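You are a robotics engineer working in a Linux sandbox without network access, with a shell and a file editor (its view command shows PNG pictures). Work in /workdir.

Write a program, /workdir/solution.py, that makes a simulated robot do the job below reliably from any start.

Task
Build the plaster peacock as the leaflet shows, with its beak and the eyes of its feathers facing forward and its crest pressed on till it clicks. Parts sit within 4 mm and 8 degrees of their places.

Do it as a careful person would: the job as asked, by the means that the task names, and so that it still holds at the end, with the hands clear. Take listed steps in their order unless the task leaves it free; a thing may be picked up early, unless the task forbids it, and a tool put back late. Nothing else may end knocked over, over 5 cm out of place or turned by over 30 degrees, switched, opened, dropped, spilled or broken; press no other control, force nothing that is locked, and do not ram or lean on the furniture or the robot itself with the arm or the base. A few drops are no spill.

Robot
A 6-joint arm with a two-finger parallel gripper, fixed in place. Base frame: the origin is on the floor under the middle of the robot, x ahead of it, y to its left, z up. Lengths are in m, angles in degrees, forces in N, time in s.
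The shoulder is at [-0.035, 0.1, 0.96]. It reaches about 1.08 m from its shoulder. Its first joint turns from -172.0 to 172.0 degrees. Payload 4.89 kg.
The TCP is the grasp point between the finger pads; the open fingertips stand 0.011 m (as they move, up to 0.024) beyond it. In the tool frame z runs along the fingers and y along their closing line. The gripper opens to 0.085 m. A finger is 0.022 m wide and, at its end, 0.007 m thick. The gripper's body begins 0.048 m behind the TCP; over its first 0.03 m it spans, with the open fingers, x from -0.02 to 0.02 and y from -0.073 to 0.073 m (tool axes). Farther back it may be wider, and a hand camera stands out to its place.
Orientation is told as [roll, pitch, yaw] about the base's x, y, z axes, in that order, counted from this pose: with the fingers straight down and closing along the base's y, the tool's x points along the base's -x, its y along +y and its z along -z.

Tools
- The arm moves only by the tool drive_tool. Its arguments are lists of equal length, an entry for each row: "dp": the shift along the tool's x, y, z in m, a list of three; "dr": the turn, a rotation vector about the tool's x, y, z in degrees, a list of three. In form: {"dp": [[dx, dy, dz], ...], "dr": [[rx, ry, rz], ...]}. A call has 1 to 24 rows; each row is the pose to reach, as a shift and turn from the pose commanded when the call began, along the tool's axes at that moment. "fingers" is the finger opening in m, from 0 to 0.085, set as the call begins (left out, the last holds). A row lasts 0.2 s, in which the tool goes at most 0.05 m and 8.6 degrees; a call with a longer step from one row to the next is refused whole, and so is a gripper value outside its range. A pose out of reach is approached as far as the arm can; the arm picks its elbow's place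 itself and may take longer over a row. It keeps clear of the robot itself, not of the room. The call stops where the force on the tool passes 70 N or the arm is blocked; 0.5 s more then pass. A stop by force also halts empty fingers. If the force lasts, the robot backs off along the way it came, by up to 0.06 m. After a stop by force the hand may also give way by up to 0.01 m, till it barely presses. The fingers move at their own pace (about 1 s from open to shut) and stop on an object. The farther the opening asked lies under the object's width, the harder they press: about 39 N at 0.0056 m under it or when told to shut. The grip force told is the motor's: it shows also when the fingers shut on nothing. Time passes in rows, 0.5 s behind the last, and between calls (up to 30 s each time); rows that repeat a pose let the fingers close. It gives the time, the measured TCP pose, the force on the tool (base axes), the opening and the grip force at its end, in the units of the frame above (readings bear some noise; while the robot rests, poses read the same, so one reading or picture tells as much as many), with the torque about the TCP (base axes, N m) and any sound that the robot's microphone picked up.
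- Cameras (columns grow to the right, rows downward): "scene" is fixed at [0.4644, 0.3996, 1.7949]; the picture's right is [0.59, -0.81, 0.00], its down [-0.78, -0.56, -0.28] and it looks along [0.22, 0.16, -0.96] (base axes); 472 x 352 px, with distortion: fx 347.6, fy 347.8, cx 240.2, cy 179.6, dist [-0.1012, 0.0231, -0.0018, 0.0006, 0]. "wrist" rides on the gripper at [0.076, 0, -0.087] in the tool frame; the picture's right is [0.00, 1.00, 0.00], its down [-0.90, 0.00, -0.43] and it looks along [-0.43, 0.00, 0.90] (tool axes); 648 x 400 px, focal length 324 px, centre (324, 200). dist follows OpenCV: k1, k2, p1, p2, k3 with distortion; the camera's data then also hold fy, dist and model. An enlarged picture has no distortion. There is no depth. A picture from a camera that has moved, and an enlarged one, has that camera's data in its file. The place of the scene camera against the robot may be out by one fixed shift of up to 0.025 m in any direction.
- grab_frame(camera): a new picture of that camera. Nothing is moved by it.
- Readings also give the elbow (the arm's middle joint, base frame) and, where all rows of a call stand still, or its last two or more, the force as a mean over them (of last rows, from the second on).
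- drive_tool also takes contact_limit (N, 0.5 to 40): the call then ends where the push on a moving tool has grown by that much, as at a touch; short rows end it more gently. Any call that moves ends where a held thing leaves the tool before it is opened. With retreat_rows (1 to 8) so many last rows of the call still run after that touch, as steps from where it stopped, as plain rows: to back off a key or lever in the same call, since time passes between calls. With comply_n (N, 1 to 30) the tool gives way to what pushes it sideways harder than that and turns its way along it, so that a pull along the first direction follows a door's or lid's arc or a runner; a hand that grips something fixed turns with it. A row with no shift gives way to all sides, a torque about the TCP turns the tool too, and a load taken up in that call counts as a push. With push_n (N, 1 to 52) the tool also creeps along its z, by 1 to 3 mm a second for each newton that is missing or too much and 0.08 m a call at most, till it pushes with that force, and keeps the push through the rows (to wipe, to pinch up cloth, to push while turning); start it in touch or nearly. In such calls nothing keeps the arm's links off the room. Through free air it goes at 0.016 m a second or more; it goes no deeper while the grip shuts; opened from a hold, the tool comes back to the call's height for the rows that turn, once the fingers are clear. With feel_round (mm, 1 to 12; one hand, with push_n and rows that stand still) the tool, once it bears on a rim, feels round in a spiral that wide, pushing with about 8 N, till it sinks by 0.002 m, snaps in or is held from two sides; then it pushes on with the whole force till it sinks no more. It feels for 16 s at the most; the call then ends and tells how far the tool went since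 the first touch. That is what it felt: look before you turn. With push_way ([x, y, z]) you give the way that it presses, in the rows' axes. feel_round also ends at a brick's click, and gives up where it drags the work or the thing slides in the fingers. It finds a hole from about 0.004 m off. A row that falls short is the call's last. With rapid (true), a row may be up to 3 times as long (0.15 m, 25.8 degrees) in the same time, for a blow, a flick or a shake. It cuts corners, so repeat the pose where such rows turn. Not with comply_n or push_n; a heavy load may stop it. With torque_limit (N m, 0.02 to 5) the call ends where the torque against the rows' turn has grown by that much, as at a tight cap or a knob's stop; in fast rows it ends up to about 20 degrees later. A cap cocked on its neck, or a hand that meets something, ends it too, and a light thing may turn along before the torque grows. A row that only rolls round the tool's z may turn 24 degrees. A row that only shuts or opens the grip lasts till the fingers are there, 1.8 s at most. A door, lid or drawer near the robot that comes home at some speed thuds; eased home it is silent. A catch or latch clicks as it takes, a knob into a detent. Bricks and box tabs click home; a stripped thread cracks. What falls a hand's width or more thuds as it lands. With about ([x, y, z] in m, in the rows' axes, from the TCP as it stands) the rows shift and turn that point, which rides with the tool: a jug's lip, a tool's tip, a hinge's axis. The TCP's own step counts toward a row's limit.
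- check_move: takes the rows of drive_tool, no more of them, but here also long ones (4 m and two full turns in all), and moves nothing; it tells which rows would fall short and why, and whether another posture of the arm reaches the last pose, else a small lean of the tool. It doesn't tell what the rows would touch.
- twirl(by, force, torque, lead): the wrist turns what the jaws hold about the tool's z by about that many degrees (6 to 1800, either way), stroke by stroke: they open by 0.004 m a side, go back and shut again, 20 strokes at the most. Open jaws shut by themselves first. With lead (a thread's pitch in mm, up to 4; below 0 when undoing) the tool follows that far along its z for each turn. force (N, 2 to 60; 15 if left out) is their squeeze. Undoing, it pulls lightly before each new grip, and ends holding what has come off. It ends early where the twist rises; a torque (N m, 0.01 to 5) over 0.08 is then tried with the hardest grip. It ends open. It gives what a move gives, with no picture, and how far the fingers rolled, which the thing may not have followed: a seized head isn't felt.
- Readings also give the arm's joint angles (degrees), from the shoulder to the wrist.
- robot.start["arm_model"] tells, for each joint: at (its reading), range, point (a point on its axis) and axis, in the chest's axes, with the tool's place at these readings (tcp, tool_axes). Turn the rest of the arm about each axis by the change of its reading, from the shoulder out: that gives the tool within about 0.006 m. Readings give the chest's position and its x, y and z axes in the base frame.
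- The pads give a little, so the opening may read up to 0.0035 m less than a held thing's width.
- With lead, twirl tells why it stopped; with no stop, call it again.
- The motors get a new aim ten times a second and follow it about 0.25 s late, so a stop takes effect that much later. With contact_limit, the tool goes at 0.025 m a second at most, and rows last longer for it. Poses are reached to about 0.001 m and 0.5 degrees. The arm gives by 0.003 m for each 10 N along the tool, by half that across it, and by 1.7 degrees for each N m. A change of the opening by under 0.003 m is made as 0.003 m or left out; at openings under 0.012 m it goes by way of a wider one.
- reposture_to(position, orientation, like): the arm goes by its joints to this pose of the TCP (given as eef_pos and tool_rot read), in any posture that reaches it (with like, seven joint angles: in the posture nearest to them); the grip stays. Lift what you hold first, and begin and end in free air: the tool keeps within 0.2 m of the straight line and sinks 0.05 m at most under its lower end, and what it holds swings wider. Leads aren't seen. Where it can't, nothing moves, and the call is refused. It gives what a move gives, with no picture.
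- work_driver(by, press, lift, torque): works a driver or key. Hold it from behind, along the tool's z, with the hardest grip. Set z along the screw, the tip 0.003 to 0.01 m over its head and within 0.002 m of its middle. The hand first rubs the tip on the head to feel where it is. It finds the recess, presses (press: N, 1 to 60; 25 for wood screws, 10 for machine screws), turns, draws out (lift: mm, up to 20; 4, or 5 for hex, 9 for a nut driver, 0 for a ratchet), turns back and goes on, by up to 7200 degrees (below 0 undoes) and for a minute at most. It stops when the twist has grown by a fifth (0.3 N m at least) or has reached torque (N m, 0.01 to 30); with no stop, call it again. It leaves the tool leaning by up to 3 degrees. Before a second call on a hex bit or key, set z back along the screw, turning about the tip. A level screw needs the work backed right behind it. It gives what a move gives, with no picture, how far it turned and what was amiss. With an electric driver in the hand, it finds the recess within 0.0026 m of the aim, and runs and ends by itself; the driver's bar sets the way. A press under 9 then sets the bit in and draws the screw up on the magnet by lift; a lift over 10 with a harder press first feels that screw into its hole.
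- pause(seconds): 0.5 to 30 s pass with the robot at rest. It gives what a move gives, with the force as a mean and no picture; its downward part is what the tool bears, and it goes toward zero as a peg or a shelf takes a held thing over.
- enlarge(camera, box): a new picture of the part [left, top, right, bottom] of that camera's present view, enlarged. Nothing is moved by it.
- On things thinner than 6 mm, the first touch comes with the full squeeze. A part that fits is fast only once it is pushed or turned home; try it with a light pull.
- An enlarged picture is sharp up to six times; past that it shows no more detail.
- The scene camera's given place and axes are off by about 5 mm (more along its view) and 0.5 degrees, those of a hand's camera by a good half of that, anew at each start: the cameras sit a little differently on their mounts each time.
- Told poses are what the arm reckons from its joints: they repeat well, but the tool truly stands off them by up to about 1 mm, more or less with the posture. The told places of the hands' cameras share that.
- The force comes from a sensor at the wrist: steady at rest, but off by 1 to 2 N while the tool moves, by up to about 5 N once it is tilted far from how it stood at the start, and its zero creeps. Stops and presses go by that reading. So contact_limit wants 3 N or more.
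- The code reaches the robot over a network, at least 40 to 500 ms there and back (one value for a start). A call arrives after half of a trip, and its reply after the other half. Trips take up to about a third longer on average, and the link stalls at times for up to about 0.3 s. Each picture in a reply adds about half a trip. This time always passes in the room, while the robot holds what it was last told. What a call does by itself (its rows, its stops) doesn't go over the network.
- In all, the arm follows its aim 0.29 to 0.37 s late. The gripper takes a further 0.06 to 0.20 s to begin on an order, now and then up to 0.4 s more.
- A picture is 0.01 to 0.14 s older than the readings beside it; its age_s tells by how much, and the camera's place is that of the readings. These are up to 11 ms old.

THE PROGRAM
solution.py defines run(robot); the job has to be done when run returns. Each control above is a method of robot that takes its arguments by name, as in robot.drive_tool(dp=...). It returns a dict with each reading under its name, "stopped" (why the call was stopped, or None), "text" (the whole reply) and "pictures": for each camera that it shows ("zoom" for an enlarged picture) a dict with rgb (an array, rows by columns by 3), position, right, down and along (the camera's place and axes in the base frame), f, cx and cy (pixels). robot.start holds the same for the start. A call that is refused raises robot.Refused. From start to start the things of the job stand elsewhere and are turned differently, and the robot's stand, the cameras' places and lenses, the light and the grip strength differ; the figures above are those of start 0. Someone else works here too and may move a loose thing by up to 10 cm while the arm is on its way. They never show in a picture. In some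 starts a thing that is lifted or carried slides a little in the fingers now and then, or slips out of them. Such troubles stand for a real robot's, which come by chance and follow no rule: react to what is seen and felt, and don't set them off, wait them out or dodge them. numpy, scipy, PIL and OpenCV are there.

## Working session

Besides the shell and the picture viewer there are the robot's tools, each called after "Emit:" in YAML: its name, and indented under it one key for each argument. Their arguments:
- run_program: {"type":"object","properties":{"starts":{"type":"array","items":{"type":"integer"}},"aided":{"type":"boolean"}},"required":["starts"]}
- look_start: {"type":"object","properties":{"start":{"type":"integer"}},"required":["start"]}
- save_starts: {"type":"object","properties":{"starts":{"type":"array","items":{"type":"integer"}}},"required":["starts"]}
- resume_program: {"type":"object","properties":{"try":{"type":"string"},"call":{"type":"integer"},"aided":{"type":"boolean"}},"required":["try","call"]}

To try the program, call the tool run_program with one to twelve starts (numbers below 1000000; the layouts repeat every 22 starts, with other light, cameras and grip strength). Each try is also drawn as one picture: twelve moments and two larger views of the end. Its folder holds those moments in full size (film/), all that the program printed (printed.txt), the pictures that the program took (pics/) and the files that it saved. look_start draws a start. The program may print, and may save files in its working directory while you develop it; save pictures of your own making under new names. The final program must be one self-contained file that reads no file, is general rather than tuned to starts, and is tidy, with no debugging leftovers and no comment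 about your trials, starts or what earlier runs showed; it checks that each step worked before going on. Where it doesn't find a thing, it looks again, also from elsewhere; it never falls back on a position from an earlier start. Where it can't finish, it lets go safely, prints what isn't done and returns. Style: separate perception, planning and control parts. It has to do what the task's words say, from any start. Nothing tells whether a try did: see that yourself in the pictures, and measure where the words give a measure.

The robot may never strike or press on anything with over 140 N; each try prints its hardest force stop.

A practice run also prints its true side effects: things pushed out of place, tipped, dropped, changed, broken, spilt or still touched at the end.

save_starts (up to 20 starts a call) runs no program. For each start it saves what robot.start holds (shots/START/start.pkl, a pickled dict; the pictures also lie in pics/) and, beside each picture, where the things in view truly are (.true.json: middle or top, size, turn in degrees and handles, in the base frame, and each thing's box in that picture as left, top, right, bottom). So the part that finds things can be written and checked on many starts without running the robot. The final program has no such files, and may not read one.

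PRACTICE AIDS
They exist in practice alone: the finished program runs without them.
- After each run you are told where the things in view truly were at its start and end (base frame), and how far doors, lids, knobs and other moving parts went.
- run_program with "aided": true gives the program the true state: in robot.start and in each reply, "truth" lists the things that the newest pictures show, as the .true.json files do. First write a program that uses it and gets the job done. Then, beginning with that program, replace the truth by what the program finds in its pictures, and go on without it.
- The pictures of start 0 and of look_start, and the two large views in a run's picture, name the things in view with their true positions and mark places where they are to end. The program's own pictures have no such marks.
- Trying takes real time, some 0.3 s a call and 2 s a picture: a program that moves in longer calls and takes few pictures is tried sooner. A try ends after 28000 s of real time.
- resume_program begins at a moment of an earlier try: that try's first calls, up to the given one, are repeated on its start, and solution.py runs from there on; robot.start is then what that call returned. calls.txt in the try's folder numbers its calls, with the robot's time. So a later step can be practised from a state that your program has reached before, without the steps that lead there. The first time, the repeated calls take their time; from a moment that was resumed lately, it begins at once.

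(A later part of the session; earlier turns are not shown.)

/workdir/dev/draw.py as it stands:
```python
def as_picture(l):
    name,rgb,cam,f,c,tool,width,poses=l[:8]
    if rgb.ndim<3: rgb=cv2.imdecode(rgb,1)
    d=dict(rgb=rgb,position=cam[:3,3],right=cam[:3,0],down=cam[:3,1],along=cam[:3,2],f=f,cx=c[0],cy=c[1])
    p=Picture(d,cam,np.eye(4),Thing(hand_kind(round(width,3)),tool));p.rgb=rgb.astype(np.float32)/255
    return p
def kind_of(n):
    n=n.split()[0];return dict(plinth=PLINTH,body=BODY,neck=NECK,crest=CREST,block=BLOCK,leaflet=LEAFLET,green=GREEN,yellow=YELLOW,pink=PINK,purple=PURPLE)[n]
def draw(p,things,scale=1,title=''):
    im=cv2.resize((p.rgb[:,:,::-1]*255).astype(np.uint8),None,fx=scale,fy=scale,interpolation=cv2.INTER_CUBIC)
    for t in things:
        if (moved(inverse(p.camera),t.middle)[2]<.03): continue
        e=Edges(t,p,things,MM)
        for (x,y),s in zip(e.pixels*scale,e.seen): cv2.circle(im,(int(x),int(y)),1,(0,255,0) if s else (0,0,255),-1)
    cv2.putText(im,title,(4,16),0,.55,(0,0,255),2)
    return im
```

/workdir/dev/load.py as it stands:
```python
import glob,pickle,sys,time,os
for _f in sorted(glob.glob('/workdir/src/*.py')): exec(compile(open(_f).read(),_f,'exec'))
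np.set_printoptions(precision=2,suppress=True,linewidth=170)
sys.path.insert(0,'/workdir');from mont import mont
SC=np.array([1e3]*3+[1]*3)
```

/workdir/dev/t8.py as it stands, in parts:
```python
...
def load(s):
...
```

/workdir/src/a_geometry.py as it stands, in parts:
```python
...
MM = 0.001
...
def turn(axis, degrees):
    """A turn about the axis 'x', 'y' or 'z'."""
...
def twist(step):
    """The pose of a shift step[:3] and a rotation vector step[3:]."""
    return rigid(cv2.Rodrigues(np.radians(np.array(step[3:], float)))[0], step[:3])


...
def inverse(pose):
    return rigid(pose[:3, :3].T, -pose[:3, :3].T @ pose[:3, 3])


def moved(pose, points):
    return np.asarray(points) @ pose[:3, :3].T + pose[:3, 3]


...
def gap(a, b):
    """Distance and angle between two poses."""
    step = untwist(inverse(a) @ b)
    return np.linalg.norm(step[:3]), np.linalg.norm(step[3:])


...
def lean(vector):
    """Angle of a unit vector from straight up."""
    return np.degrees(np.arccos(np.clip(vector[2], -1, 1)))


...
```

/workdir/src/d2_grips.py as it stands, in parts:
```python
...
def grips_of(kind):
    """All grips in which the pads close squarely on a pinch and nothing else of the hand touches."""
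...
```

View /workdir/runs/022_start118/film.png

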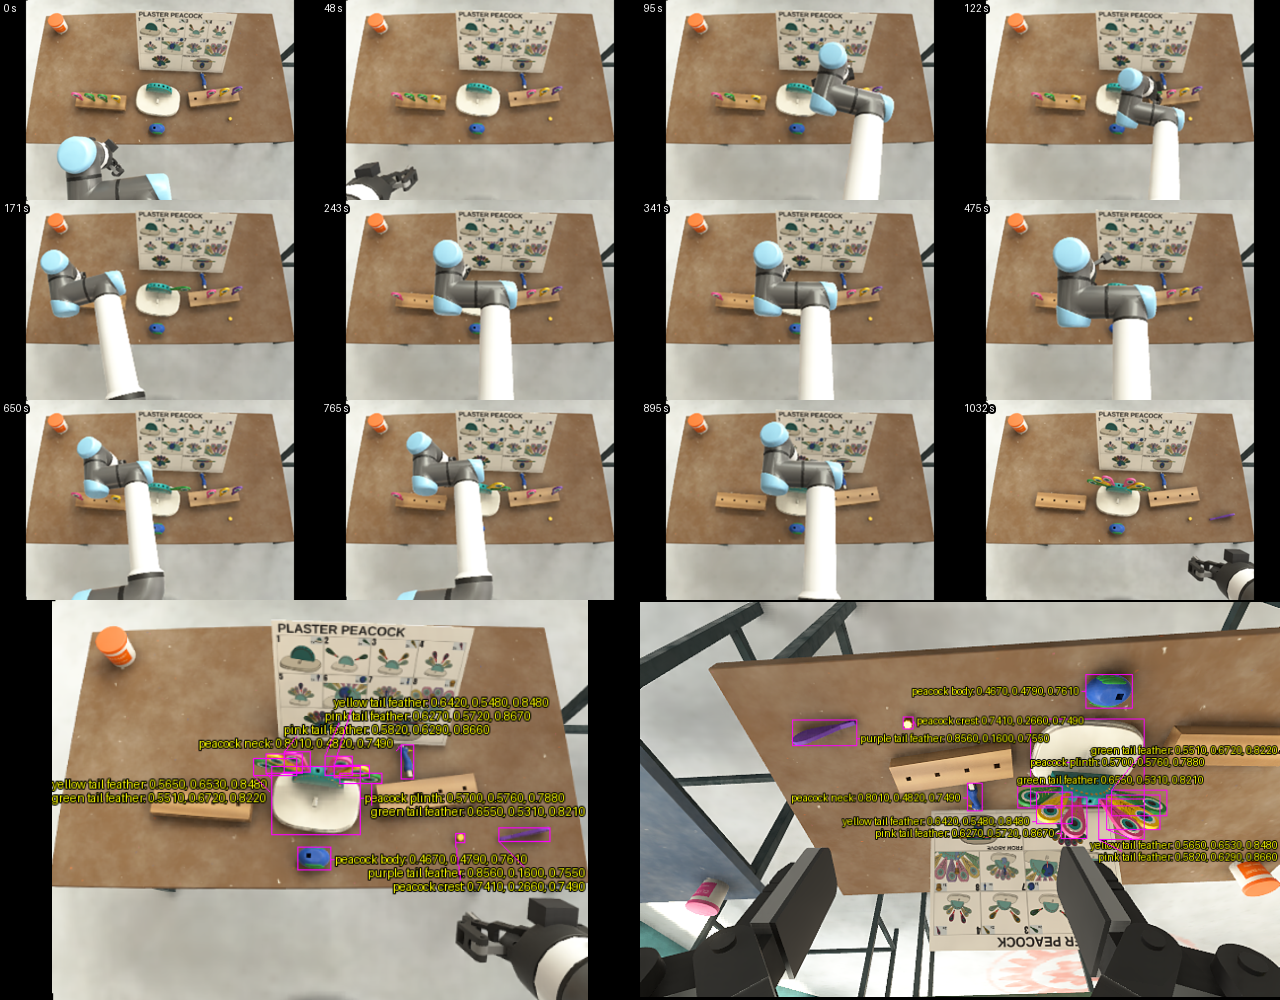

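```bash
cd /workdir && python dev/show2.py 022_start118:42,42r,43,43r,63,64; cat dev/show2.py
```

```text
exec(open('/workdir/dev/load.py').read());exec(open('/workdir/dev/draw.py').read())
ims=[]
for a in sys.argv[1:]:
    d,ii=a.split(':');log=pickle.load(open(glob.glob(f'runs/{d}*/log.pkl')[0] if '_' not in d else f'runs/{d}/log.pkl','rb'))
    for i in ii.split(','):
        raw=i.endswith('r');i=int(i.rstrip('r'))
        ims.append(draw(as_picture(log[i]),[] if raw else [Thing(kind_of(n),p) for n,p in log[i][7]],1,f'{d} {i} {log[i][0]}'))
cv2.imwrite('m0.png',mont(ims,3 if len(ims)!=4 else 2))
```

View /workdir/m0.png

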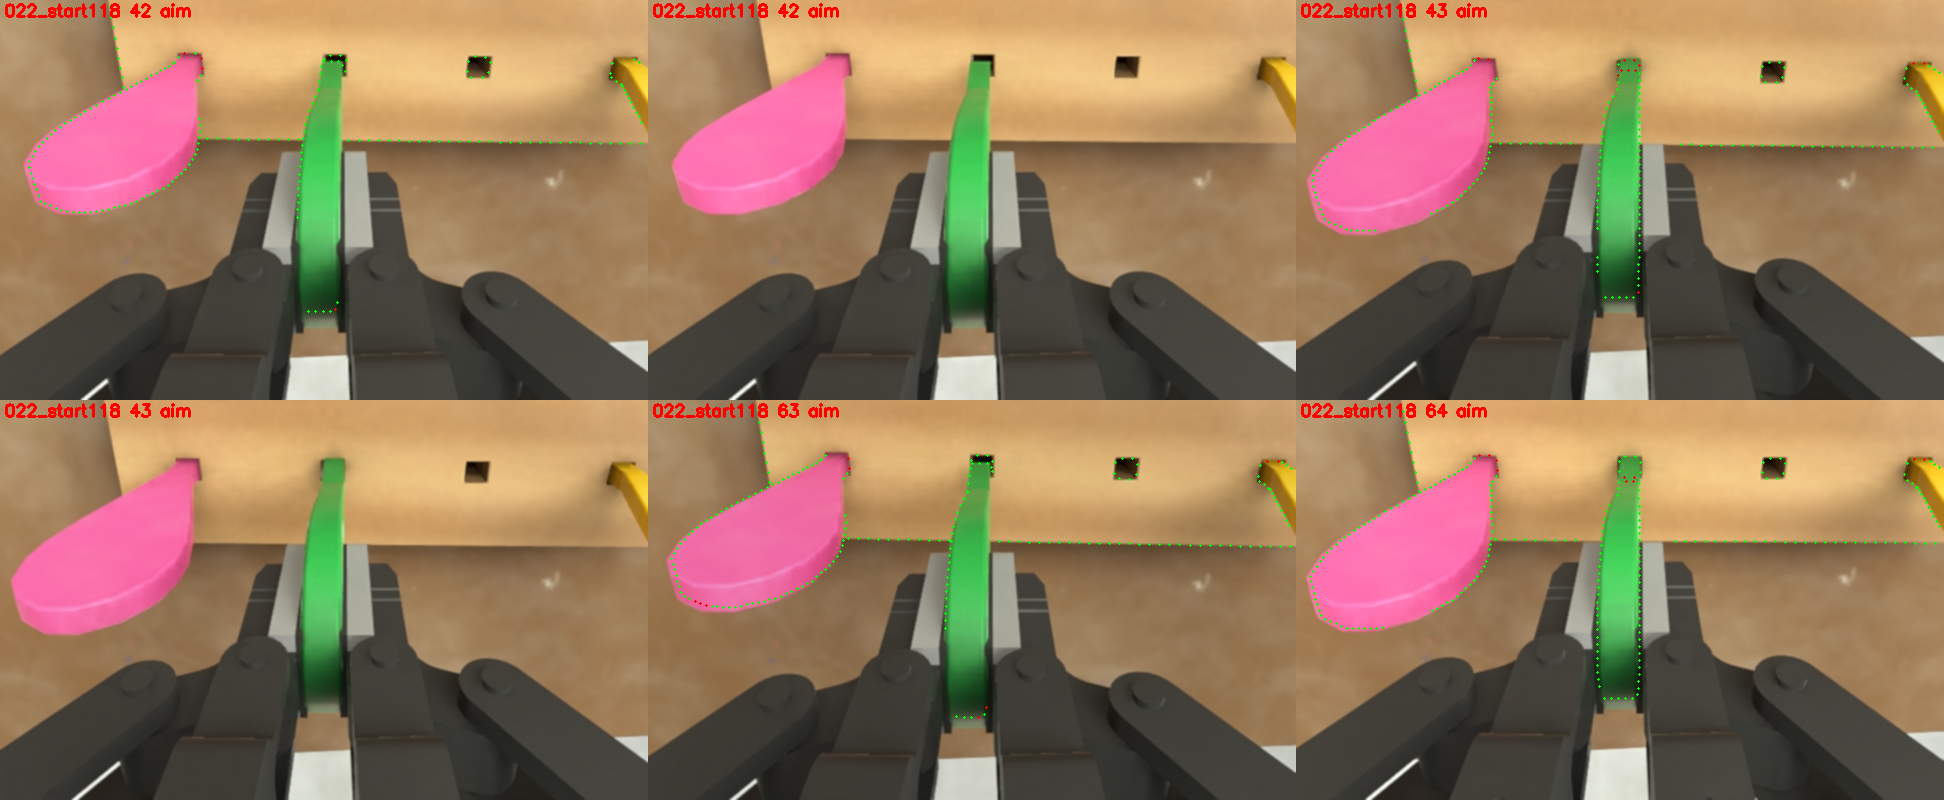

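```bash
cd /workdir && f(){ cut -c1-170 runs/$1/debug.txt | awk '/^ *[0-9]+ c[0-9]+ +#\[[0-9]+, [0-9]+/ {next} /nose (8|4) False/ {next} {print}'; }; f 022_start118 | awk '/TAKE purple/{p=1} p' | head -42; echo; f 022_start124 | awk '/TAKE purple/{p=1} p' | head -50; f 022_start124 | grep -B12 "not where"
```

```text
1439 c528 TAKE purple feather 1 [835.7 336.3 810.4]
1449 c533     #[175] on_table block 0.81/95 [ 0.4 -0.2  0.1  0.  -0.   0.3]  TRUE [-0.6 -0.  -0.2] tilt 0/0.0
1450 c534     #[177] fit_seated purple feather 1.00/33 [-0.1 -0.2 -0.2 -0.3  0.1  0.1]  TRUE [-0.8  0.5 -0. ] tilt 0/0.3
1456 c538   close_on purple feather cost 0.13 tool [ -2.1  -0.3 105.8  -0.  -10.   -0. ] w 8.0/8.7 sq 32
1461 c540     #[178] fit_held purple feather 0.80/59 [-10.6  -0.3   2.   -0.4   7.3  -0.8]  TRUE [ 2.1  0.3 -0.6] tilt 0/7.6
1461 c540 PUT purple feather 1
1474 c544     #[180] fit_held purple feather 0.86/29 [10.6  0.5 -1.6  0.1 -7.1 -0.1]  TRUE [-0.6 -0.5  1. ] tilt 8/7.2
1474 c544     #[179] on_table plinth 0.94/121 [-0.1  0.2 -0.1 -0.  -0.   0.2]  TRUE [-1.3 -0.6 -0.1] tilt 0/0.0
1480 c547     #[182] fit_held purple feather 0.80/55 [-2.6  0.2  0.7  0.1  2.2 -0.4]  TRUE [-0.3 -0.6 -0. ] tilt 1/2.2
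1480 c547     #[181] on_table plinth 0.95/152 [-0.1 -0.  -0.   0.  -0.   0.2]  TRUE [-1.1 -0.6 -0.1] tilt 0/0.0
1485 c549     #[183] fit_held purple feather 0.80/60 [-17.1  -0.1   1.7  -0.1  11.   -0.3]  TRUE [ 5.3 -0.2  0.7] tilt 2/11.2
1485 c549     #[183] on_table plinth 0.89/66 [-0.1 -0.1 -0.  -0.1  0.  -0.2]  TRUE [-1.1 -0.6 -0.1] tilt 0/0.1
1489 c550     nose 4 True off [-3.7 -0.  26.9  0.1  0.7  0.2] F [-0.6 -0.   1.5] sq 32
1494 c551     nose 5 True off [-4.3  0.1 20.8  0.1  0.7  0.1] F [-1.8 -0.   1.7] sq 32
1496 c552     #[184] fit_held purple feather 0.75/60 [-1.5  0.4 -0.1  0.3  0.8  0.2]  TRUE [ 5.9 -0.7 -1.7] tilt 13/1.6
1496 c552     #[184] on_table plinth 0.93/43 [-0.1 -0.1 -0.  -0.1  0.  -0.1]  TRUE [-1.  -0.5 -0.1] tilt 0/0.1
1503 c554     nose 4 True off [-3.4  0.5 27.5  0.3  0.8 -0. ] F [-1.1  0.3  0.1] sq 32
1507 c555     nose 5 True off [-4.1  0.4 24.   0.3  0.7 -0.1] F [-1.6  0.5  1.8] sq 32
1512 c557     nose 4 True off [-2.5  0.5 27.7  0.2  0.7 -0.1] F [-0.8  0.5  1.3] sq 32
1516 c558     nose 5 True off [-3.3  0.5 23.9  0.3  0.7 -0. ] F [-0.6  0.2  2.4] sq 32
1526 c561     nose 5 True off [-2.7  0.2 24.6  0.   0.2 -0. ] F [-2.7  0.5  1.6] sq 32
1536 c564     nose 5 True off [-1.6  2.1 24.7  0.1  0.2 -0.1] F [-3.1  0.1  1. ] sq 31
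1547 c567     nose 5 True off [-1.3 -1.8 24.   0.1  0.3  0.1] F [-3.7  0.   1.6] sq 32
1557 c570     nose 5 True off [ 2.2  0.1 25.4  0.1 -0.2  0.1] F [-4.1  0.4  1. ] sq 32
1566 c573     nose 5 True off [ 0.1 -0.7 24.2 -0.2 -0.7  0.1] F [-0.1  0.3  2.3] sq 32
1573 c576     nose 5 True off [ 0.2  3.3 24.5  0.2 -0.4  0.1] F [0.5 0.7 1.8] sq 32
1582 c579     nose 5 True off [ 0.2 -2.1 24.5  0.1  0.1 -0.4] F [0.6 1.  2.2] sq 32
1585 c580 TROUBLE the purple feather does not find its seat
1588 c581     nose 12 False off [-0.2 -2.3 49.4  0.1  0.2 -0.4] F [-0.2  0.3  0.4] sq 32
1588 c581 PUT purple feather 0
1611 c588     #[187] fit_held purple feather 0.98/59 [-0.9  0.7 -0.9  0.4 -0.3  0.8]  TRUE [ 6.5 -1.  -1.1] tilt 10/0.5
1611 c588     #[185] on_table block 1.00/42 [-0.4 -0.   0.  -0.  -0.  -0. ]  TRUE [-0.2 -0.  -0.1] tilt 0/0.0
1616 c590     #[188] fit_held purple feather 0.96/56 [ 1.8  0.6 -0.2  0.3 -1.3 -0.3]  TRUE [ 6.1 -0.8 -0.5] tilt 10/1.3
1616 c590     #[188] on_table block 1.00/20 [-0.   0.2  0.  -0.   0.  -0.1]  TRUE [-0.2 -0.2 -0.1] tilt 0/0.0
1621 c592     nose 5 True off [ 0.2  0.1 20.5 -0.2 -0.1 -0.1] F [-0.   0.4 -0.9] sq 32
1622 c593     #[189] fit_held purple feather 0.96/51 [-4.5 -0.1 -0.3 -0.   2.3  0.5]  TRUE [ 7.4 -1.5  0.5] tilt 9/2.2
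1622 c593     #[189] on_table block 1.00/21 [-0.  -0.1  0.   0.   0.   0.1]  TRUE [-0.2 -0.1 -0.1] tilt 0/0.0
1630 c596     nose 5 True off [ 0.4  0.4 19.4  0.1  0.  -0.1] F [-0.9  0.5 -1. ] sq 32
1638 c599     nose 5 True off [ 1.1 -0.4 19.2 -0.  -0.1 -0.1] F [-0.5  1.3 -1.2] sq 32
1646 c602     nose 5 True off [-1.  -0.1 19.1 -0.  -0.2 -0.1] F [-0.5  0.4 -1.3] sq 32
1653 c605     nose 5 True off [ 0.4  1.3 19.2 -0.  -0.2  0.4] F [-0.8  1.2 -1.7] sq 32
1661 c608     nose 5 True off [-0.3 -1.5 19.1 -0.  -0.2 -0.1] F [-0.8  1.2 -1.2] sq 32

1052 c357 TAKE purple feather 1 [820.  501.6 810.6]
1061 c361     #[127] on_table block 1.00/139 [-0.8 -0.5 -0.1  0.   0.  -0.1]  TRUE [ 0.6 -0.3 -0.5] tilt 0/0.0
1062 c362     #[129] fit_seated purple feather 0.88/81 [-0.2  0.4 -0.6  0.2  1.5  0.9]  TRUE [-0.8  0.8  0.2] tilt 0/1.5
1070 c366   close_on purple feather cost 0.12 tool [   0.    -0.3   94.    31.3    0.  -177.3] w 8.1/8.7 sq 29
1077 c368     #[130] fit_held purple feather 0.86/104 [ 2.6 -0.8 -1.   0.2 -1.9 -0.4]  TRUE [-1.2  0.7  1.5] tilt 0/0.7
1077 c368 PUT purple feather 1
1092 c373     #[133] fit_held purple feather 0.84/98 [ 2.1 -0.   1.   0.1 -1.1 -0.5]  TRUE [-3.   1.2  0.9] tilt 1/0.9
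1092 c373     #[131] on_table plinth 0.98/126 [-0.3 -0.3 -0.2 -0.   0.   0. ]  TRUE [ 0.5 -0.  -0.4] tilt 0/0.0
1098 c375     #[134] fit_held purple feather 0.87/86 [ 3.  -0.1  0.2 -0.1 -1.8  0.1]  TRUE [-4.2  0.9  1. ] tilt 1/2.0
1098 c375     #[134] on_table plinth 1.00/77 [-0.2  0.2 -0.1  0.1  0.  -0.1]  TRUE [ 0.7 -0.1 -0.5] tilt 0/0.1
1105 c377     nose 5 True off [ 0.  -0.3 23.   0.2  0.1 -0.3] F [-0.1 -0.2  1.7] sq 30
1107 c378     #[135] fit_held purple feather 0.82/76 [ 3.5 -0.3 -0.2 -0.1 -2.8 -0.2]  TRUE [-4.7  0.9 -0. ] tilt 3/2.7
1107 c378     #[135] on_table plinth 0.95/65 [-0.1  0.1 -0.  -0.   0.   0. ]  TRUE [ 0.7 -0.3 -0.6] tilt 0/0.0
1117 c381     nose 5 True off [-0.1 -0.1 22.9 -0.1 -0.1  0.3] F [-0.3  0.3  1. ] sq 30
1127 c384     nose 5 True off [ 1.2  0.1 23.   0.3  0.  -0.2] F [-0.2  0.1  1.2] sq 30
1136 c387     nose 5 True off [-1.4 -0.3 22.7 -0.3  0.3  0.3] F [-0.1  0.1  1.1] sq 30
1144 c390     nose 5 True off [-0.3  1.9 22.8  0.3 -0.1 -0.2] F [-0.4  0.   1.4] sq 29
1153 c393     nose 5 True off [-0.3 -1.1 22.9  0.3 -0.1  0.3] F [-0.5 -0.5  1.3] sq 29
1162 c396     nose 5 True off [ 2.6  0.2 23.4 -0.1 -0.2 -0.2] F [-0.4 -0.1  1. ] sq 30
1171 c399     nose 5 True off [-2.3 -0.8 22.5 -0.3  0.3  0.3] F [-0.2 -0.2  1.2] sq 29
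1180 c402     nose 5 True off [ 0.3  3.3 23.1  0.3 -0.1 -0.2] F [-0.3 -0.3  1. ] sq 30
1189 c405     nose 5 True off [ 0.5 -3.1 23.  -0.1 -0.3  0.3] F [-0.1  0.1  1.2] sq 29
1192 c406 TROUBLE the purple feather does not find its seat
1195 c407     nose 12 False off [ 0.3 -3.  49.6 -0.1 -0.2  0.3] F [-0.6 -0.3 -0.2] sq 30
1195 c407 STOCK
1261 c424   missing [] blocks 2 corr [-1.5  0.2  1.  -0.1  0.4  0.3]
1261 c424 PUT purple feather 1
1277 c429     #[148] fit_held purple feather 0.91/98 [-1.8  0.4 -0.   0.2  1.   0.3]  TRUE [-3.7  1.2  0.2] tilt 6/1.3
1277 c429     #[146] on_table plinth 0.97/142 [-0.2 -0.1 -0.2 -0.1  0.   0.2]  TRUE [ 0.3 -0.2 -0.4] tilt 0/0.1
1282 c431     #[149] fit_held purple feather 0.83/89 [ 0.2 -0.1 -0.  -0.  -0.1 -0. ]  TRUE [-3.9  1.4 -0.4] tilt 5/0.7
1282 c431     #[149] on_table plinth 1.00/65 [-0.3 -0.  -0.1  0.1  0.   0.1]  TRUE [ 0.6 -0.  -0.5] tilt 0/0.1
1289 c433     nose 5 True off [-0.5  0.2 23.4  0.2  0.2  0. ] F [-0.4  0.2  1.1] sq 30
1291 c434     #[150] fit_held purple feather 0.82/84 [ 0.2 -0.1 -0.2 -0.  -0.7 -0. ]  TRUE [-3.2  0.5 -0.2] tilt 5/0.5
1291 c434     #[150] on_table plinth 0.79/68 [ 0.   0.1 -0.   0.1  0.   0.1]  TRUE [ 0.6 -0.1 -0.6] tilt 0/0.1
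1301 c437     nose 5 True off [-0.9 -0.1 23.4  0.   0.1 -0.1] F [-0.6 -0.1  1.1] sq 29
1310 c440     nose 5 True off [ 0.9  0.5 23.8  0.1 -0.  -0. ] F [-0.6  0.3  1.1] sq 30
1318 c443     nose 5 True off [-1.4 -0.4 23.2  0.1 -0.  -0. ] F [-0.4  0.1  1.4] sq 29
1327 c446     nose 5 True off [ 0.1  1.8 23.5  0.1 -0.  -0. ] F [-0.4 -0.3  0.9] sq 30
1336 c449     nose 5 True off [ 0.2 -1.3 23.7  0.1 -0.  -0. ] F [-0.2  0.1  1. ] sq 29
1345 c452     nose 5 True off [ 1.8 -0.2 23.7 -0.3  0.2 -0. ] F [-0.3  0.   0.8] sq 30
1354 c455     nose 5 True off [-2.4 -0.1 23.2  0.3 -0.1 -0.1] F [-0.1  0.   0.9] sq 29
1364 c458     nose 5 True off [-0.4  2.6 23.5 -0.3  0.2 -0.1] F [-0.6 -0.2  1.2] sq 30
1373 c461     nose 5 True off [-0.2 -2.7 23.4  0.1 -0.   0.3] F [-0.6 -0.3  1.1] sq 30
1376 c462 TROUBLE the purple feather does not find its seat
1380 c463     nose 12 False off [ 0.1 -3.1 48.5  0.  -0.   0.2] F [-0.4 -0.5 -0.4] sq 29
1380 c463 STOCK
1445 c480   missing [] blocks 2 corr [-1.5  0.2  1.  -0.1  0.4  0.3]
1445 c480 PUT purple feather 1
1462 c485     #[163] fit_held purple feather 0.84/98 [-1.   0.2 -0.2  0.1  0.8  0.1]  TRUE [-3.6  1.1  0. ] tilt 6/0.6
1462 c485     #[161] on_table plinth 0.98/120 [-0.2 -0.6 -0.2 -0.   0.   0.1]  TRUE [ 0.7  0.1 -0.4] tilt 0/0.0
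 331 c103     #[38] on_table block 0.97/101 [ 1.1 -0.5  0.1  0.  -0.  -0.2]  TRUE [ 1.3  0.1 -0.6] tilt 0/0.0
 333 c104     #[39] fit_seated green feather 0.98/57 [-0.4  0.3  0.2  0.4  1.   0.1]  TRUE [ 0.8  0.5 -0.8] tilt 0/1.0
 340 c108   close_on green feather cost 0.03 tool [  0.   -0.3  94.   15.7  -0.  179.3] w 8.1/8.7 sq 31
 346 c110     #[40] fit_held green feather 0.80/74 [ 1.5 -0.7 -0.2  0.2 -0.6 -0.6]  TRUE [-0.3  1.  -0.2] tilt 0/0.5
 346 c110 PUT green feather 1
 352 c113     #[42] fit_held green feather 0.82/74 [ 0.5 -0.1 -0.1 -0.  -0.2  0.1]  TRUE [ 0.   0.7 -0.7] tilt 0/0.4
 352 c113     #[41] on_table block 0.97/97 [ 0.3  0.4  0.  -0.   0.   0.1]  TRUE [ 0.9 -0.3 -0.6] tilt 0/0.0
 358 c115     #[43] fit_held green feather 0.78/74 [-0.5 -0.1 -0.2 -0.1  0.   0.3]  TRUE [-0.8  0.8 -0.2] tilt 0/0.2
 358 c115     #[43] on_table block 1.00/34 [ 0.2 -0.3  0.   0.   0.  -0.1]  TRUE [ 0.8  0.  -0.6] tilt 0/0.0
 368 c117     nose 5 True off [-0.5 -0.1 -0.1 -0.1  0.2 -0.1] F [0.3 0.5 0.2] sq 32
 372 c118     nose 7 False off [-0.5 -0.1 -0.2 -0.1  0.2 -0.1] F [ 0.5 -0.2  5.1] sq 31
 378 c121     #[44] fit_seated green feather 0.41/34 [-0.1  0.8  2.6  2.8 -0.7 -2.1]  TRUE [ 0.9 -0.4 -3.1] tilt 3/2.9
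 378 c121 TROUBLE the green feather is not where it was
```

```bash
cd /workdir && python dev/show2.py 022_start118:178,183,184 022_start124:133,135,135r,149,44,44r
```

```text
(no output)
```

View /workdir/m0.png

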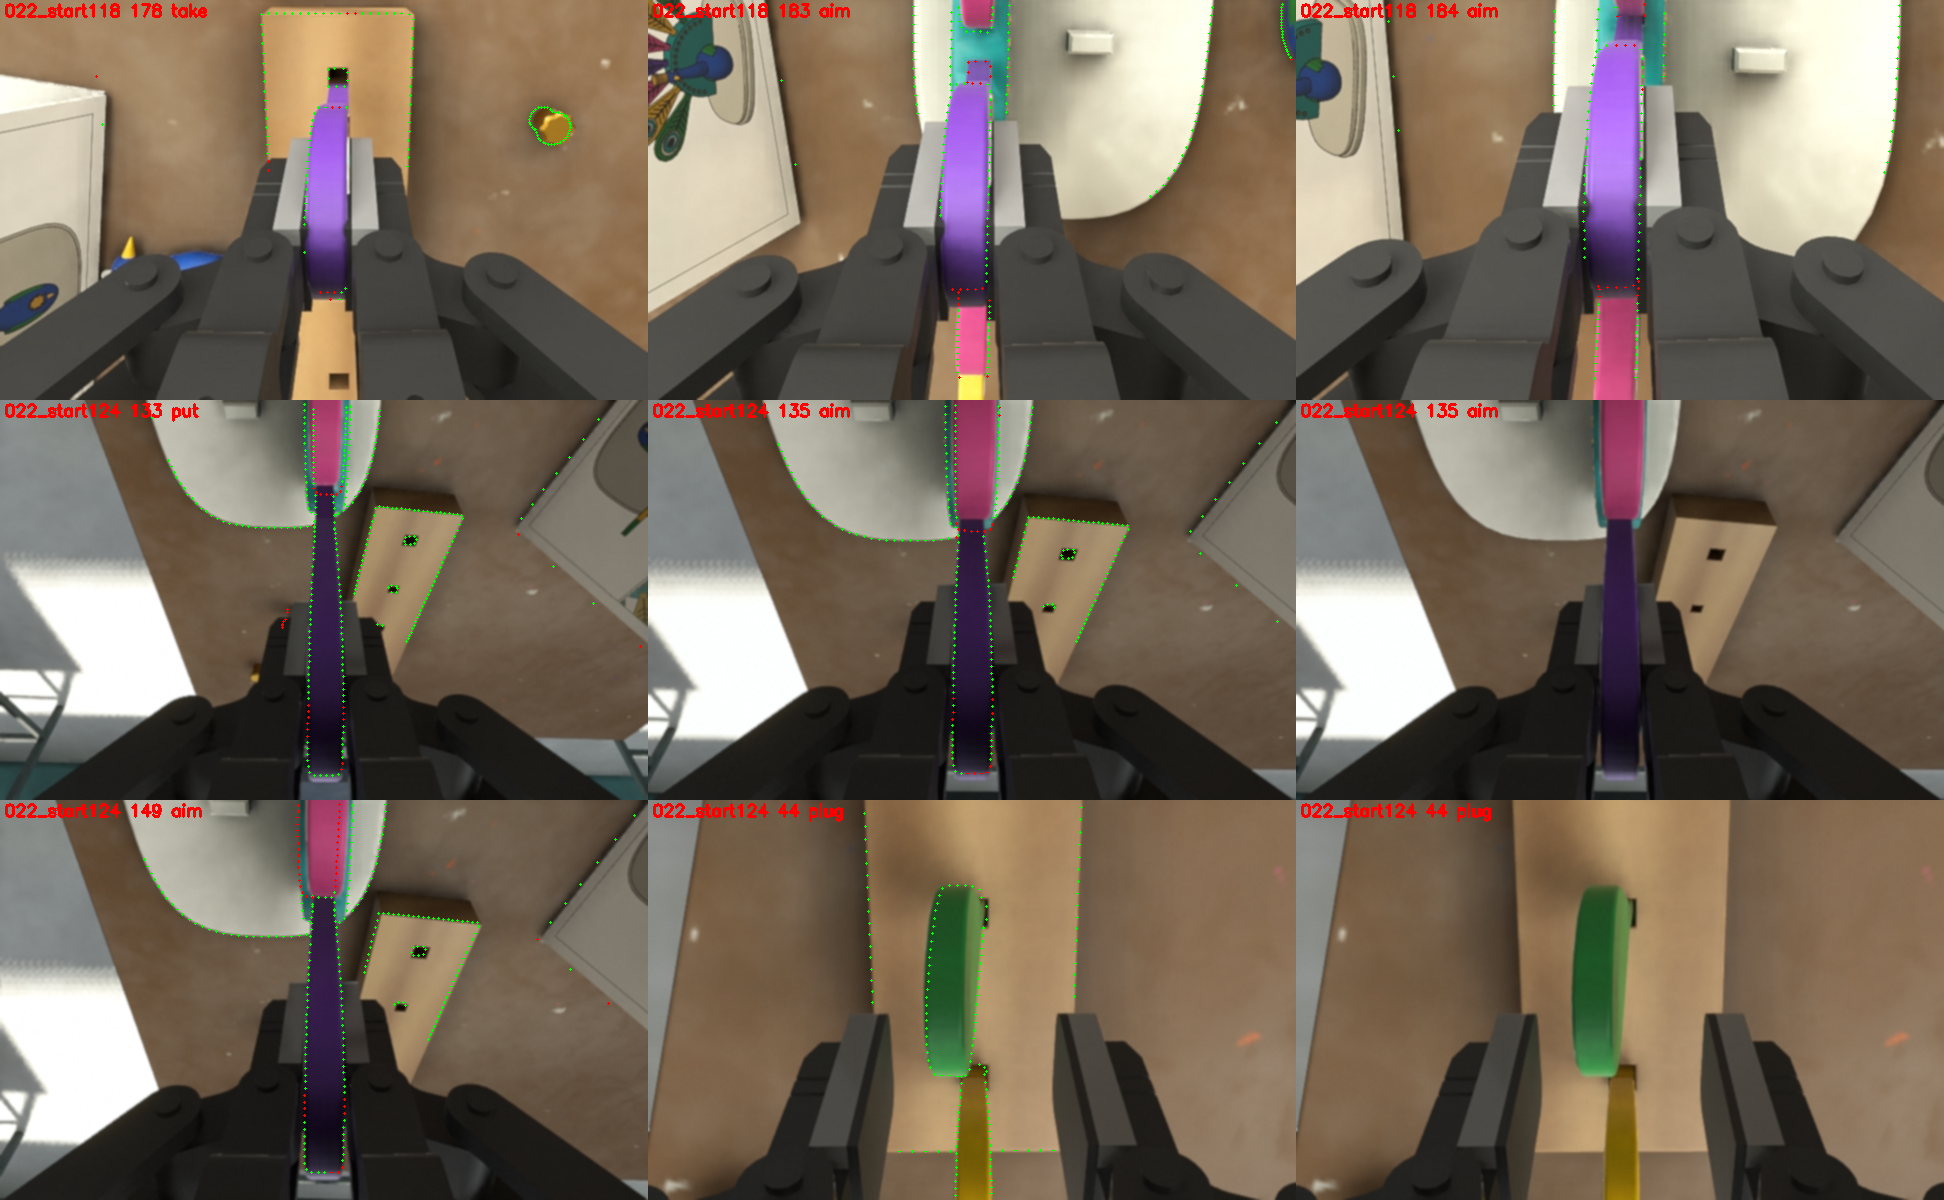

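```bash
cd /workdir && cat dev/t18.py dev/load.py dev/draw.py; cat dev/t8.py | head -30; ls runs; ls -la runs/022_start118
```

```text
exec(open('/workdir/dev/t8.py').read())
# in-hand fits from the nominal grip: run, picture, name, tilt, spot
ims=[]
C=[('019_start3',38,'yellow',0,0,180),('019_start3',40,'yellow',0,0,180),('019_start3',42,'yellow',0,0,180),('019_start0',35,'green',20,0,180),('019_start0',38,'green',20,0,180),('018_start3',24,'green',10,0,180)]
for run,i,n,tilt,spot,_ in C:
    log=pickle.load(open(f'runs/{run}/log.pkl','rb'));p=as_picture(log[i]);things=[Thing(kind_of(a),b) for a,b in log[i][7]];tool=log[i][5]
    t=min(things,key=lambda t:np.linalg.norm(t.middle-tool[:3,3]))
    g=min((g for g in grips_of(t.kind) if abs(lean(-g.tool[:3,2])-tilt)<1 and g.shows_peg and g.touch[2,3]==0),key=lambda g:gap(t.pose@g.tool,tool)[1]);t.pose=p0=tool@inverse(g.tool)
    t0=time.time();m=fit_held(t,tool@g.touch,p,things);print(i,m,untwist(inverse(p0@shift(z=.094))@t.pose@shift(z=.094))*SC,time.time()-t0)
    ims.append(cv2.resize(draw(p,[t],2,str(i))[:,460:840],None,fx=.8,fy=.8))
cv2.imwrite('m0.png',np.hstack(ims))
import glob,pickle,sys,time,os
for _f in sorted(glob.glob('/workdir/src/*.py')): exec(compile(open(_f).read(),_f,'exec'))
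np.set_printoptions(precision=2,suppress=True,linewidth=170)
sys.path.insert(0,'/workdir');from mont import mont
SC=np.array([1e3]*3+[1]*3)
def as_picture(l):
    name,rgb,cam,f,c,tool,width,poses=l[:8]
    if rgb.ndim<3: rgb=cv2.imdecode(rgb,1)
    d=dict(rgb=rgb,position=cam[:3,3],right=cam[:3,0],down=cam[:3,1],along=cam[:3,2],f=f,cx=c[0],cy=c[1])
    p=Picture(d,cam,np.eye(4),Thing(hand_kind(round(width,3)),tool));p.rgb=rgb.astype(np.float32)/255
    return p
def kind_of(n):
    n=n.split()[0];return dict(plinth=PLINTH,body=BODY,neck=NECK,crest=CREST,block=BLOCK,leaflet=LEAFLET,green=GREEN,yellow=YELLOW,pink=PINK,purple=PURPLE)[n]
def draw(p,things,scale=1,title=''):
    im=cv2.resize((p.rgb[:,:,::-1]*255).astype(np.uint8),None,fx=scale,fy=scale,interpolation=cv2.INTER_CUBIC)
    for t in things:
        if (moved(inverse(p.camera),t.middle)[2]<.03): continue
        e=Edges(t,p,things,MM)
        for (x,y),s in zip(e.pixels*scale,e.seen): cv2.circle(im,(int(x),int(y)),1,(0,255,0) if s else (0,0,255),-1)
    cv2.putText(im,title,(4,16),0,.55,(0,0,255),2)
    return im
exec(open('/workdir/dev/load.py').read());exec(open('/workdir/dev/draw.py').read())
def load(s):
    log=pickle.load(open(f'sv/{s}/log.pkl','rb'));REC,things,level,us,ol,corr=pickle.load(open(f'sv/{s}/world.pkl','rb'))
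    w=World();w.things=[Thing(kind_of(n),p) for n,p in things];w.level=level
    sh=w.table.usable.shape
    w.table.usable=np.unpackbits(us)[:sh[0]*sh[1]].reshape(sh)>0;w.table.outline=np.unpackbits(ol)[:sh[0]*sh[1]].reshape(sh)>0
    for t in w.things:
        if t.kind.name=='feather': t.seat=block_seat(w,t)
    return log,REC,w
003_start20
004_start20
005_start3
006_start3
007_start3
008_start0
008_start11
008_start13
008_start14
008_start16
008_start17
008_start19
008_start2
008_start21
008_start5
008_start7
008_start8
009_start8
010_start8
011_start8
012_start8
013_start2
014_start2
015_start0
015_start1
015_start2
015_start3
016_start10
016_start11
016_start12
016_start4
016_start5
016_start6
016_start7
016_start8
016_start9
017_start13
017_start14
017_start15
017_start16
017_start17
017_start18
017_start19
017_start20
017_start21
018_start0
018_start3
019_start0
019_start3
020_start3
020_start6
021_start3
022_start110
022_start111
022_start118
022_start124
total 50272
drwxr-xr-x  4 agent agent     4096 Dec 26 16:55 .
drwxr-xr-x 58 agent agent     4096 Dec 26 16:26 ..
-rw-r--r--  1 agent agent    13771 Jan  1  1970 calls.txt
-rw-r--r--  1 agent agent    40868 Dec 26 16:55 debug.txt
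drwxr-xr-x  2 agent agent     4096 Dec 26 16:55 film
-rw-r--r--  1 agent agent  1439728 Jan  1  1970 film.png
-rw-r--r--  1 agent agent 48189517 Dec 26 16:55 log.pkl
drwxr-xr-x  2 agent agent    20480 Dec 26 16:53 pics
-rw-r--r--  1 agent agent      353 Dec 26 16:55 printed.txt
-rw-r--r--  1 agent agent   111596 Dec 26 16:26 solution.py
-rw-r--r--  1 agent agent  1118114 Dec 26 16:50 states.pkl
-rw-r--r--  1 agent agent   349806 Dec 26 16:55 truth.pkl
-rw-r--r--  1 agent agent   154496 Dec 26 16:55 world.pkl
```

```bash
cd /workdir && python - <<'E'
import pickle
t=pickle.load(open('runs/022_start118/truth.pkl','rb'))
for i in (42,43,183): 
    print(i,[x for x in t[i] if 'green' in x['name'] or 'purple' in x['name']])
E
grep -c fit_held runs/02*/debug.txt runs/019*/debug.txt; ls runs/019_start3 runs/020_start3
```

```text
42 [{'name': 'green tail feather', 'centre': [0.654, 0.532, 0.821], 'size': [0.041, 0.008, 0.12], 'yaw': -53.0, 'tilt': 63, 'foot_top_z': [0.775, 0.867]}, {'name': 'purple tail feather', 'centre': [0.836, 0.337, 0.81], 'size': [0.041, 0.008, 0.12], 'yaw': -38.0, 'tilt': 0, 'foot_top_z': [0.75, 0.87]}, {'name': 'green tail feather', 'centre': [0.351, 0.785, 0.84], 'size': [0.041, 0.008, 0.12], 'yaw': -139.0, 'tilt': 1, 'foot_top_z': [0.78, 0.901]}]
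43 [{'name': 'green tail feather', 'centre': [0.654, 0.532, 0.821], 'size': [0.041, 0.008, 0.12], 'yaw': -53.0, 'tilt': 63, 'foot_top_z': [0.775, 0.867]}, {'name': 'purple tail feather', 'centre': [0.836, 0.337, 0.81], 'size': [0.041, 0.008, 0.12], 'yaw': -38.0, 'tilt': 0, 'foot_top_z': [0.75, 0.87]}, {'name': 'green tail feather', 'centre': [0.353, 0.784, 0.83], 'size': [0.041, 0.008, 0.12], 'yaw': -139.0, 'tilt': 1, 'foot_top_z': [0.77, 0.891]}]
183 [{'name': 'green tail feather', 'centre': [0.654, 0.532, 0.821], 'size': [0.041, 0.008, 0.12], 'yaw': -53.0, 'tilt': 63, 'foot_top_z': [0.775, 0.867]}, {'name': 'purple tail feather', 'centre': [0.603, 0.601, 0.903], 'size': [0.041, 0.008, 0.12], 'yaw': -51.0, 'tilt': 2, 'foot_top_z': [0.842, 0.964]}, {'name': 'green tail feather', 'centre': [0.549, 0.672, 0.822], 'size': [0.041, 0.008, 0.12], 'yaw': -53.0, 'tilt': 63, 'foot_top_z': [0.777, 0.867]}]
runs/020_start3/debug.txt:33
runs/020_start6/debug.txt:32
runs/021_start3/debug.txt:9
runs/022_start110/debug.txt:31
runs/022_start111/debug.txt:33
runs/022_start118/debug.txt:48
runs/022_start124/debug.txt:47
runs/019_start0/debug.txt:27
runs/019_start3/debug.txt:26
runs/019_start3:
calls.txt
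debug.txt
film
film.png
log.pkl
pics
printed.txt
solution.py
states.pkl
world.pkl

runs/020_start3:
calls.txt
debug.txt
film
film.png
log.pkl
pics
printed.txt
solution.py
states.pkl
truth.pkl
world.pkl
```

```bash
cd /workdir && cat > dev/holds.py <<'E'
# extracts holds (grip + pictures + true poses) from aided runs into /tmp/holds/RUN.pkl
exec(open('/workdir/dev/load.py').read())
import re
os.makedirs('holds',exist_ok=True)
def true_pose(kind,tool,g,T):
    c=[x for x in T if kind.name in x['name'] and (kind.name!='feather' or kind.paint in x['name'])]
    start=tool@inverse(g.tool)
    if not c: return None
    x=min(c,key=lambda x:np.linalg.norm(x['centre']-moved(start,kind.centre)))
    piv=tool@g.touch;rest=inverse(piv)@start
    def pose(v): return piv@twist([v[0]*MM,v[1]*MM,v[2]*MM,v[3],v[4],0])@rest
    def res(v):
        p=pose(v);z=moved(p,kind.points)[:,2]
        return np.r_[(moved(p,kind.centre)-x['centre']+(0,0,-.0005))/(.5*MM),(lean(p[:3,2])-x['tilt'])/.4,(np.array([z.min(),z.max()])-x['foot_top_z']-.0005)/(.8*MM),v/[4,1,4,.7,15]]
    best=min((least_squares(res,[0,0,0,0,s]) for s in(-6,-1,1,6)),key=lambda r:r.cost)
    return pose(best.x),best.x
for run in sys.argv[1:]:
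    log=pickle.load(open(f'runs/{run}/log.pkl','rb'));TR=pickle.load(open(f'runs/{run}/truth.pkl','rb'));H=[];prev=''
    for l in open(f'runs/{run}/debug.txt'):
        m=re.search(r'close_on (.*) cost .* tool \[(.*)\]',l)
        if m:
            k=kind_of(m[1]);tool=twist(np.array(m[2].split(),float)/SC)@turn('x',180)
            gi=min(range(len(grips_of(k))),key=lambda i:(lambda a,b:a*1e3+b)(*gap(grips_of(k)[i].tool,tool)));H.append((m[1],gi,[]))
        m=re.search(r'#\[(\d+)\] fit_held',l)
        if m:
            i=int(m[1]);g=grips_of(k)[gi];tp=true_pose(k,log[i][5],g,TR[i] or [])
            if tp: H[-1][2].append((i,log[i],tp[0],'nose 5 True' in prev,tp[1]))
        prev=l
    H=[h for h in H if h[2]];pickle.dump(H,open(f'holds/{run}.pkl','wb'))
    for n,gi,P in H:
        g=grips_of(kind_of(n))[gi]
        print(run[4:],n[:6],'ang %.0f spot %.0f'%(lean(-g.tool[:3,2]),g.touch[2,3]*1e3),' '.join('%d%s(%.0f %.0f %.0f)'%(p[0],'!'*p[3],p[4][0],p[4][2],p[4][4]) for p in P))
E
python dev/holds.py 020_start3 020_start6 022_start110 022_start111 022_start118 022_start124
```

```text
Traceback (most recent call last):
  File "/workdir/dev/holds.py", line 22, in <module>
    k=kind_of(m[1]);tool=twist(np.array(m[2].split(),float)/SC)@turn('x',180)
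      ^^^^^^^
NameError: name 'kind_of' is not defined
```

```bash
cd /workdir && sed -i "2s#.*#exec(open('/workdir/dev/load.py').read());exec(open('/workdir/dev/draw.py').read())#" dev/holds.py && python dev/holds.py 020_start3 020_start6 022_start110 022_start111 022_start118 022_start124
```

```text
start3 green  ang 10 spot 0 24(0 0 -0) 26(1 1 -3) 27(1 1 -3)
start3 green  ang 20 spot 12 31(-1 0 -1) 33(1 -0 -4) 34(1 -0 -4)
start3 yellow ang 0 spot 0 38(-2 1 -0) 40(-1 1 -2) 41(-1 1 -2)
start3 yellow ang 0 spot 0 45(1 -1 -1) 47(2 0 -4) 48(2 -0 -4)
start3 pink f ang 0 spot 0 52(-0 0 -0) 54(-0 -0 -1) 55(-0 -1 -1)
start3 pink f ang 10 spot 0 61(-1 3 0) 63(-4 7 1) 64(-3 7 0)
start3 purple ang 10 spot 12 69(-0 0 0) 71(0 0 -1) 72(0 0 -1)
start3 body ang 20 spot 10 76(-0 1 1) 78(-0 2 -1) 79(-0 1 0)
start3 neck ang 0 spot 4 83(0 1 -0) 85(-0 1 -0) 86(-0 0 0)
start3 crest ang 0 spot 17 90(-0 0 -1) 92(-0 0 0) 93(0 0 0) 138(-0 -48 1) 182(4 -46 7) 184(4 -46 7)
start6 green  ang 10 spot 0 25(-0 3 1) 27(-3 3 4) 28(-3 3 4)
start6 green  ang 0 spot 0 32(2 -1 -1) 34(3 0 -4) 35(3 0 -4)
start6 yellow ang 0 spot 0 39(0 -1 -1) 41(1 1 -3) 42(1 1 -4)
start6 yellow ang 0 spot 0 46(1 -1 -2) 48(3 -1 -4) 49(2 -1 -4)
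start6 pink f ang 0 spot 0 54(0 0 -1) 57(0 0 -1) 58(1 0 -2)
start6 pink f ang 10 spot 0 63(-1 6 1) 65(-1 6 0) 66(-0 6 0)
start6 purple ang 10 spot 12 71(-1 2 -1) 74(-0 2 -1) 75(-1 2 -1)
start6 body ang 20 spot 10 79(-0 2 0) 81(-1 2 1) 82(-1 2 0)
start6 neck ang 20 spot 14 87(-1 1 0) 89(-0 1 0) 90(-0 1 1)
start6 crest ang 0 spot 17 94(1 0 1) 96(1 0 0) 97(1 0 0) 162(8 -38 10) 164(8 -39 11)
start110 green  ang 20 spot 0 27(-1 -1 1) 29(2 1 -3) 30(1 1 -2)
start110 green  ang 20 spot 0 34(-1 -2 -1) 37(-2 1 -5) 38(-2 2 -5)
start110 yellow ang 10 spot 0 42(1 -2 -1) 44(3 -3 -3) 45(3 -2 -3)
start110 yellow ang 10 spot 12 49(-1 2 0) 51(-4 3 2) 52(-3 3 3)
start110 pink f ang 0 spot 0 57(-0 -1 -1) 59(0 -2 -1) 60(0 -2 -1)
start110 pink f ang 0 spot 0 64(1 -0 -0) 66(2 2 -2) 67(2 3 -1)
start110 purple ang 10 spot 12 72(-1 3 -0) 74(-1 2 -2) 75(-1 2 -1)
start110 body ang 20 spot 10 79(-2 1 0) 81(-0 -0 0) 82(-0 1 -0) 83!(-0 0 -1)
start110 neck ang 20 spot 20 87(-0 -0 1) 89(0 -1 1) 90(0 -1 -1)
start110 crest ang 10 spot 20 96(1 -0 1) 98(0 -0 -1) 99(0 -0 0)
start111 green  ang 10 spot 0 52(-1 2 0) 54(-3 3 4) 55(-4 3 4)
start111 green  ang 10 spot 0 59(-1 3 0) 61(-1 3 -0) 62(-1 3 -0)
start111 green  ang 40 spot 0 66(0 -1 -1) 70(2 -1 -4) 71(2 -1 -4)
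start111 yellow ang 0 spot 0 75(1 0 -1) 78(3 0 -4) 79(2 0 -3)
start111 yellow ang 20 spot 12 83(0 -1 -1) 86(2 -0 -4) 87(2 -1 -4)
start111 pink f ang 0 spot 0 92(-1 -0 -1) 94(1 -0 -2) 95(1 -0 -2)
start111 pink f ang 20 spot 12 100(1 -0 -1) 102(1 -0 -2) 103(1 -0 -2)
start111 purple ang 10 spot 12 109(-1 1 1) 111(-0 1 -1) 112(-1 1 0)
start111 body ang 20 spot 10 117(-3 3 0) 119(-2 3 -0) 120(-2 3 -0)
start111 neck ang 0 spot 4 124(0 0 -0) 127(-0 -1 1) 128(1 -1 -0)
start111 crest ang 0 spot 20 132(-0 0 -0) 134(-0 0 0) 135(-0 -1 -0)
start118 green  ang 20 spot 12 24(-1 0 0) 27(-1 0 1) 28(1 -0 -3)
start118 green  ang 30 spot 0 32(2 -4 -1) 34(2 -3 -4) 35(3 -3 -4)
start118 green  ang 0 spot 12 39(1 -2 -1) 41(0 -2 -1) 42(0 -1 -1) 43!(-0 -2 -1) 62(0 -2 -1) 63(0 -1 -1) 64!(0 -1 -1) 84(0 -2 -1) 85(0 -1 -1) 86!(-0 -1 -1) 107(0 -2 -1) 108(-1 -2 -0) 109!(-0 -2 -1) 128(-0 -2 -1) 129(0 -1 -1) 130!(-0 -1 -1)
start118 green  ang 40 spot 12 136(-1 -4 5) 138(4 -7 -8) 140(4 -7 -8) 141(4 -8 -8) 142!(4 -7 -8)
start118 yellow ang 0 spot 0 147(1 -1 -1) 149(2 -0 -3) 150(2 -0 -3)
start118 yellow ang 20 spot 12 154(-1 -0 -0) 156(0 -1 -3) 157(0 -1 -3)
start118 pink f ang 0 spot 0 162(-0 -0 1) 164(1 -1 -0) 165(0 -1 -0) 166!(1 -0 -0)
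start118 pink f ang 0 spot 0 170(0 -2 -1) 172(1 -2 -3) 173(1 -3 -2)
start118 purple ang 10 spot 12 178(-1 -1 0) 180(-1 -1 1) 182(-0 -1 -1) 183(-1 -1 -0) 184!(-1 -1 0) 187(1 -1 -4) 188(1 -1 -4) 189!(1 -2 -4)
start124 crest ang 0 spot 20 28(-0 1 1) 30(-0 0 -1)
start124 green  ang 30 spot 0 33(0 -3 1) 35(2 -3 -3) 36(2 -3 -3)
start124 green  ang 10 spot 0 40(0 -0 -1) 42(-1 0 -1) 43(1 0 -1)
start124 green  ang 0 spot 12 65(0 1 0) 67(-1 1 1) 68(-0 1 2)
start124 green  ang 30 spot 12 72(2 -2 -2) 75(4 -3 -6) 76(3 -3 -5)
start124 yellow ang 0 spot 0 81(1 -1 -0) 84(2 -1 -3) 85(2 -1 -3)
start124 yellow ang 10 spot 0 89(1 -1 -2) 91(2 -2 -2) 92(2 -2 -2)
start124 yellow ang 10 spot 0 96(3 1 -2) 98(2 0 -0) 99(2 -0 -0)
start124 pink f ang 20 spot 12 104(1 -1 -1) 106(2 -1 -3) 107(1 -1 -2)
start124 pink f ang 10 spot 20 112(-1 3 -0) 115(-1 3 -0) 116(-1 3 -0)
start124 pink f ang 10 spot 0 121(-1 3 -0) 124(-1 3 -1) 125(-1 3 -1)
start124 purple ang 20 spot 0 130(1 -1 -2) 133(2 -2 -1) 134(2 -2 -2) 135!(2 -2 -2) 148(2 -2 -2) 149(2 -1 -1) 150!(2 -2 -2) 163(2 -2 -1) 164(2 -1 -2) 165!(2 -2 -2) 178(2 -1 -1) 179(2 -2 -1) 180!(1 -1 -1) 182(2 -1 -1) 183(1 -1 -1)
```

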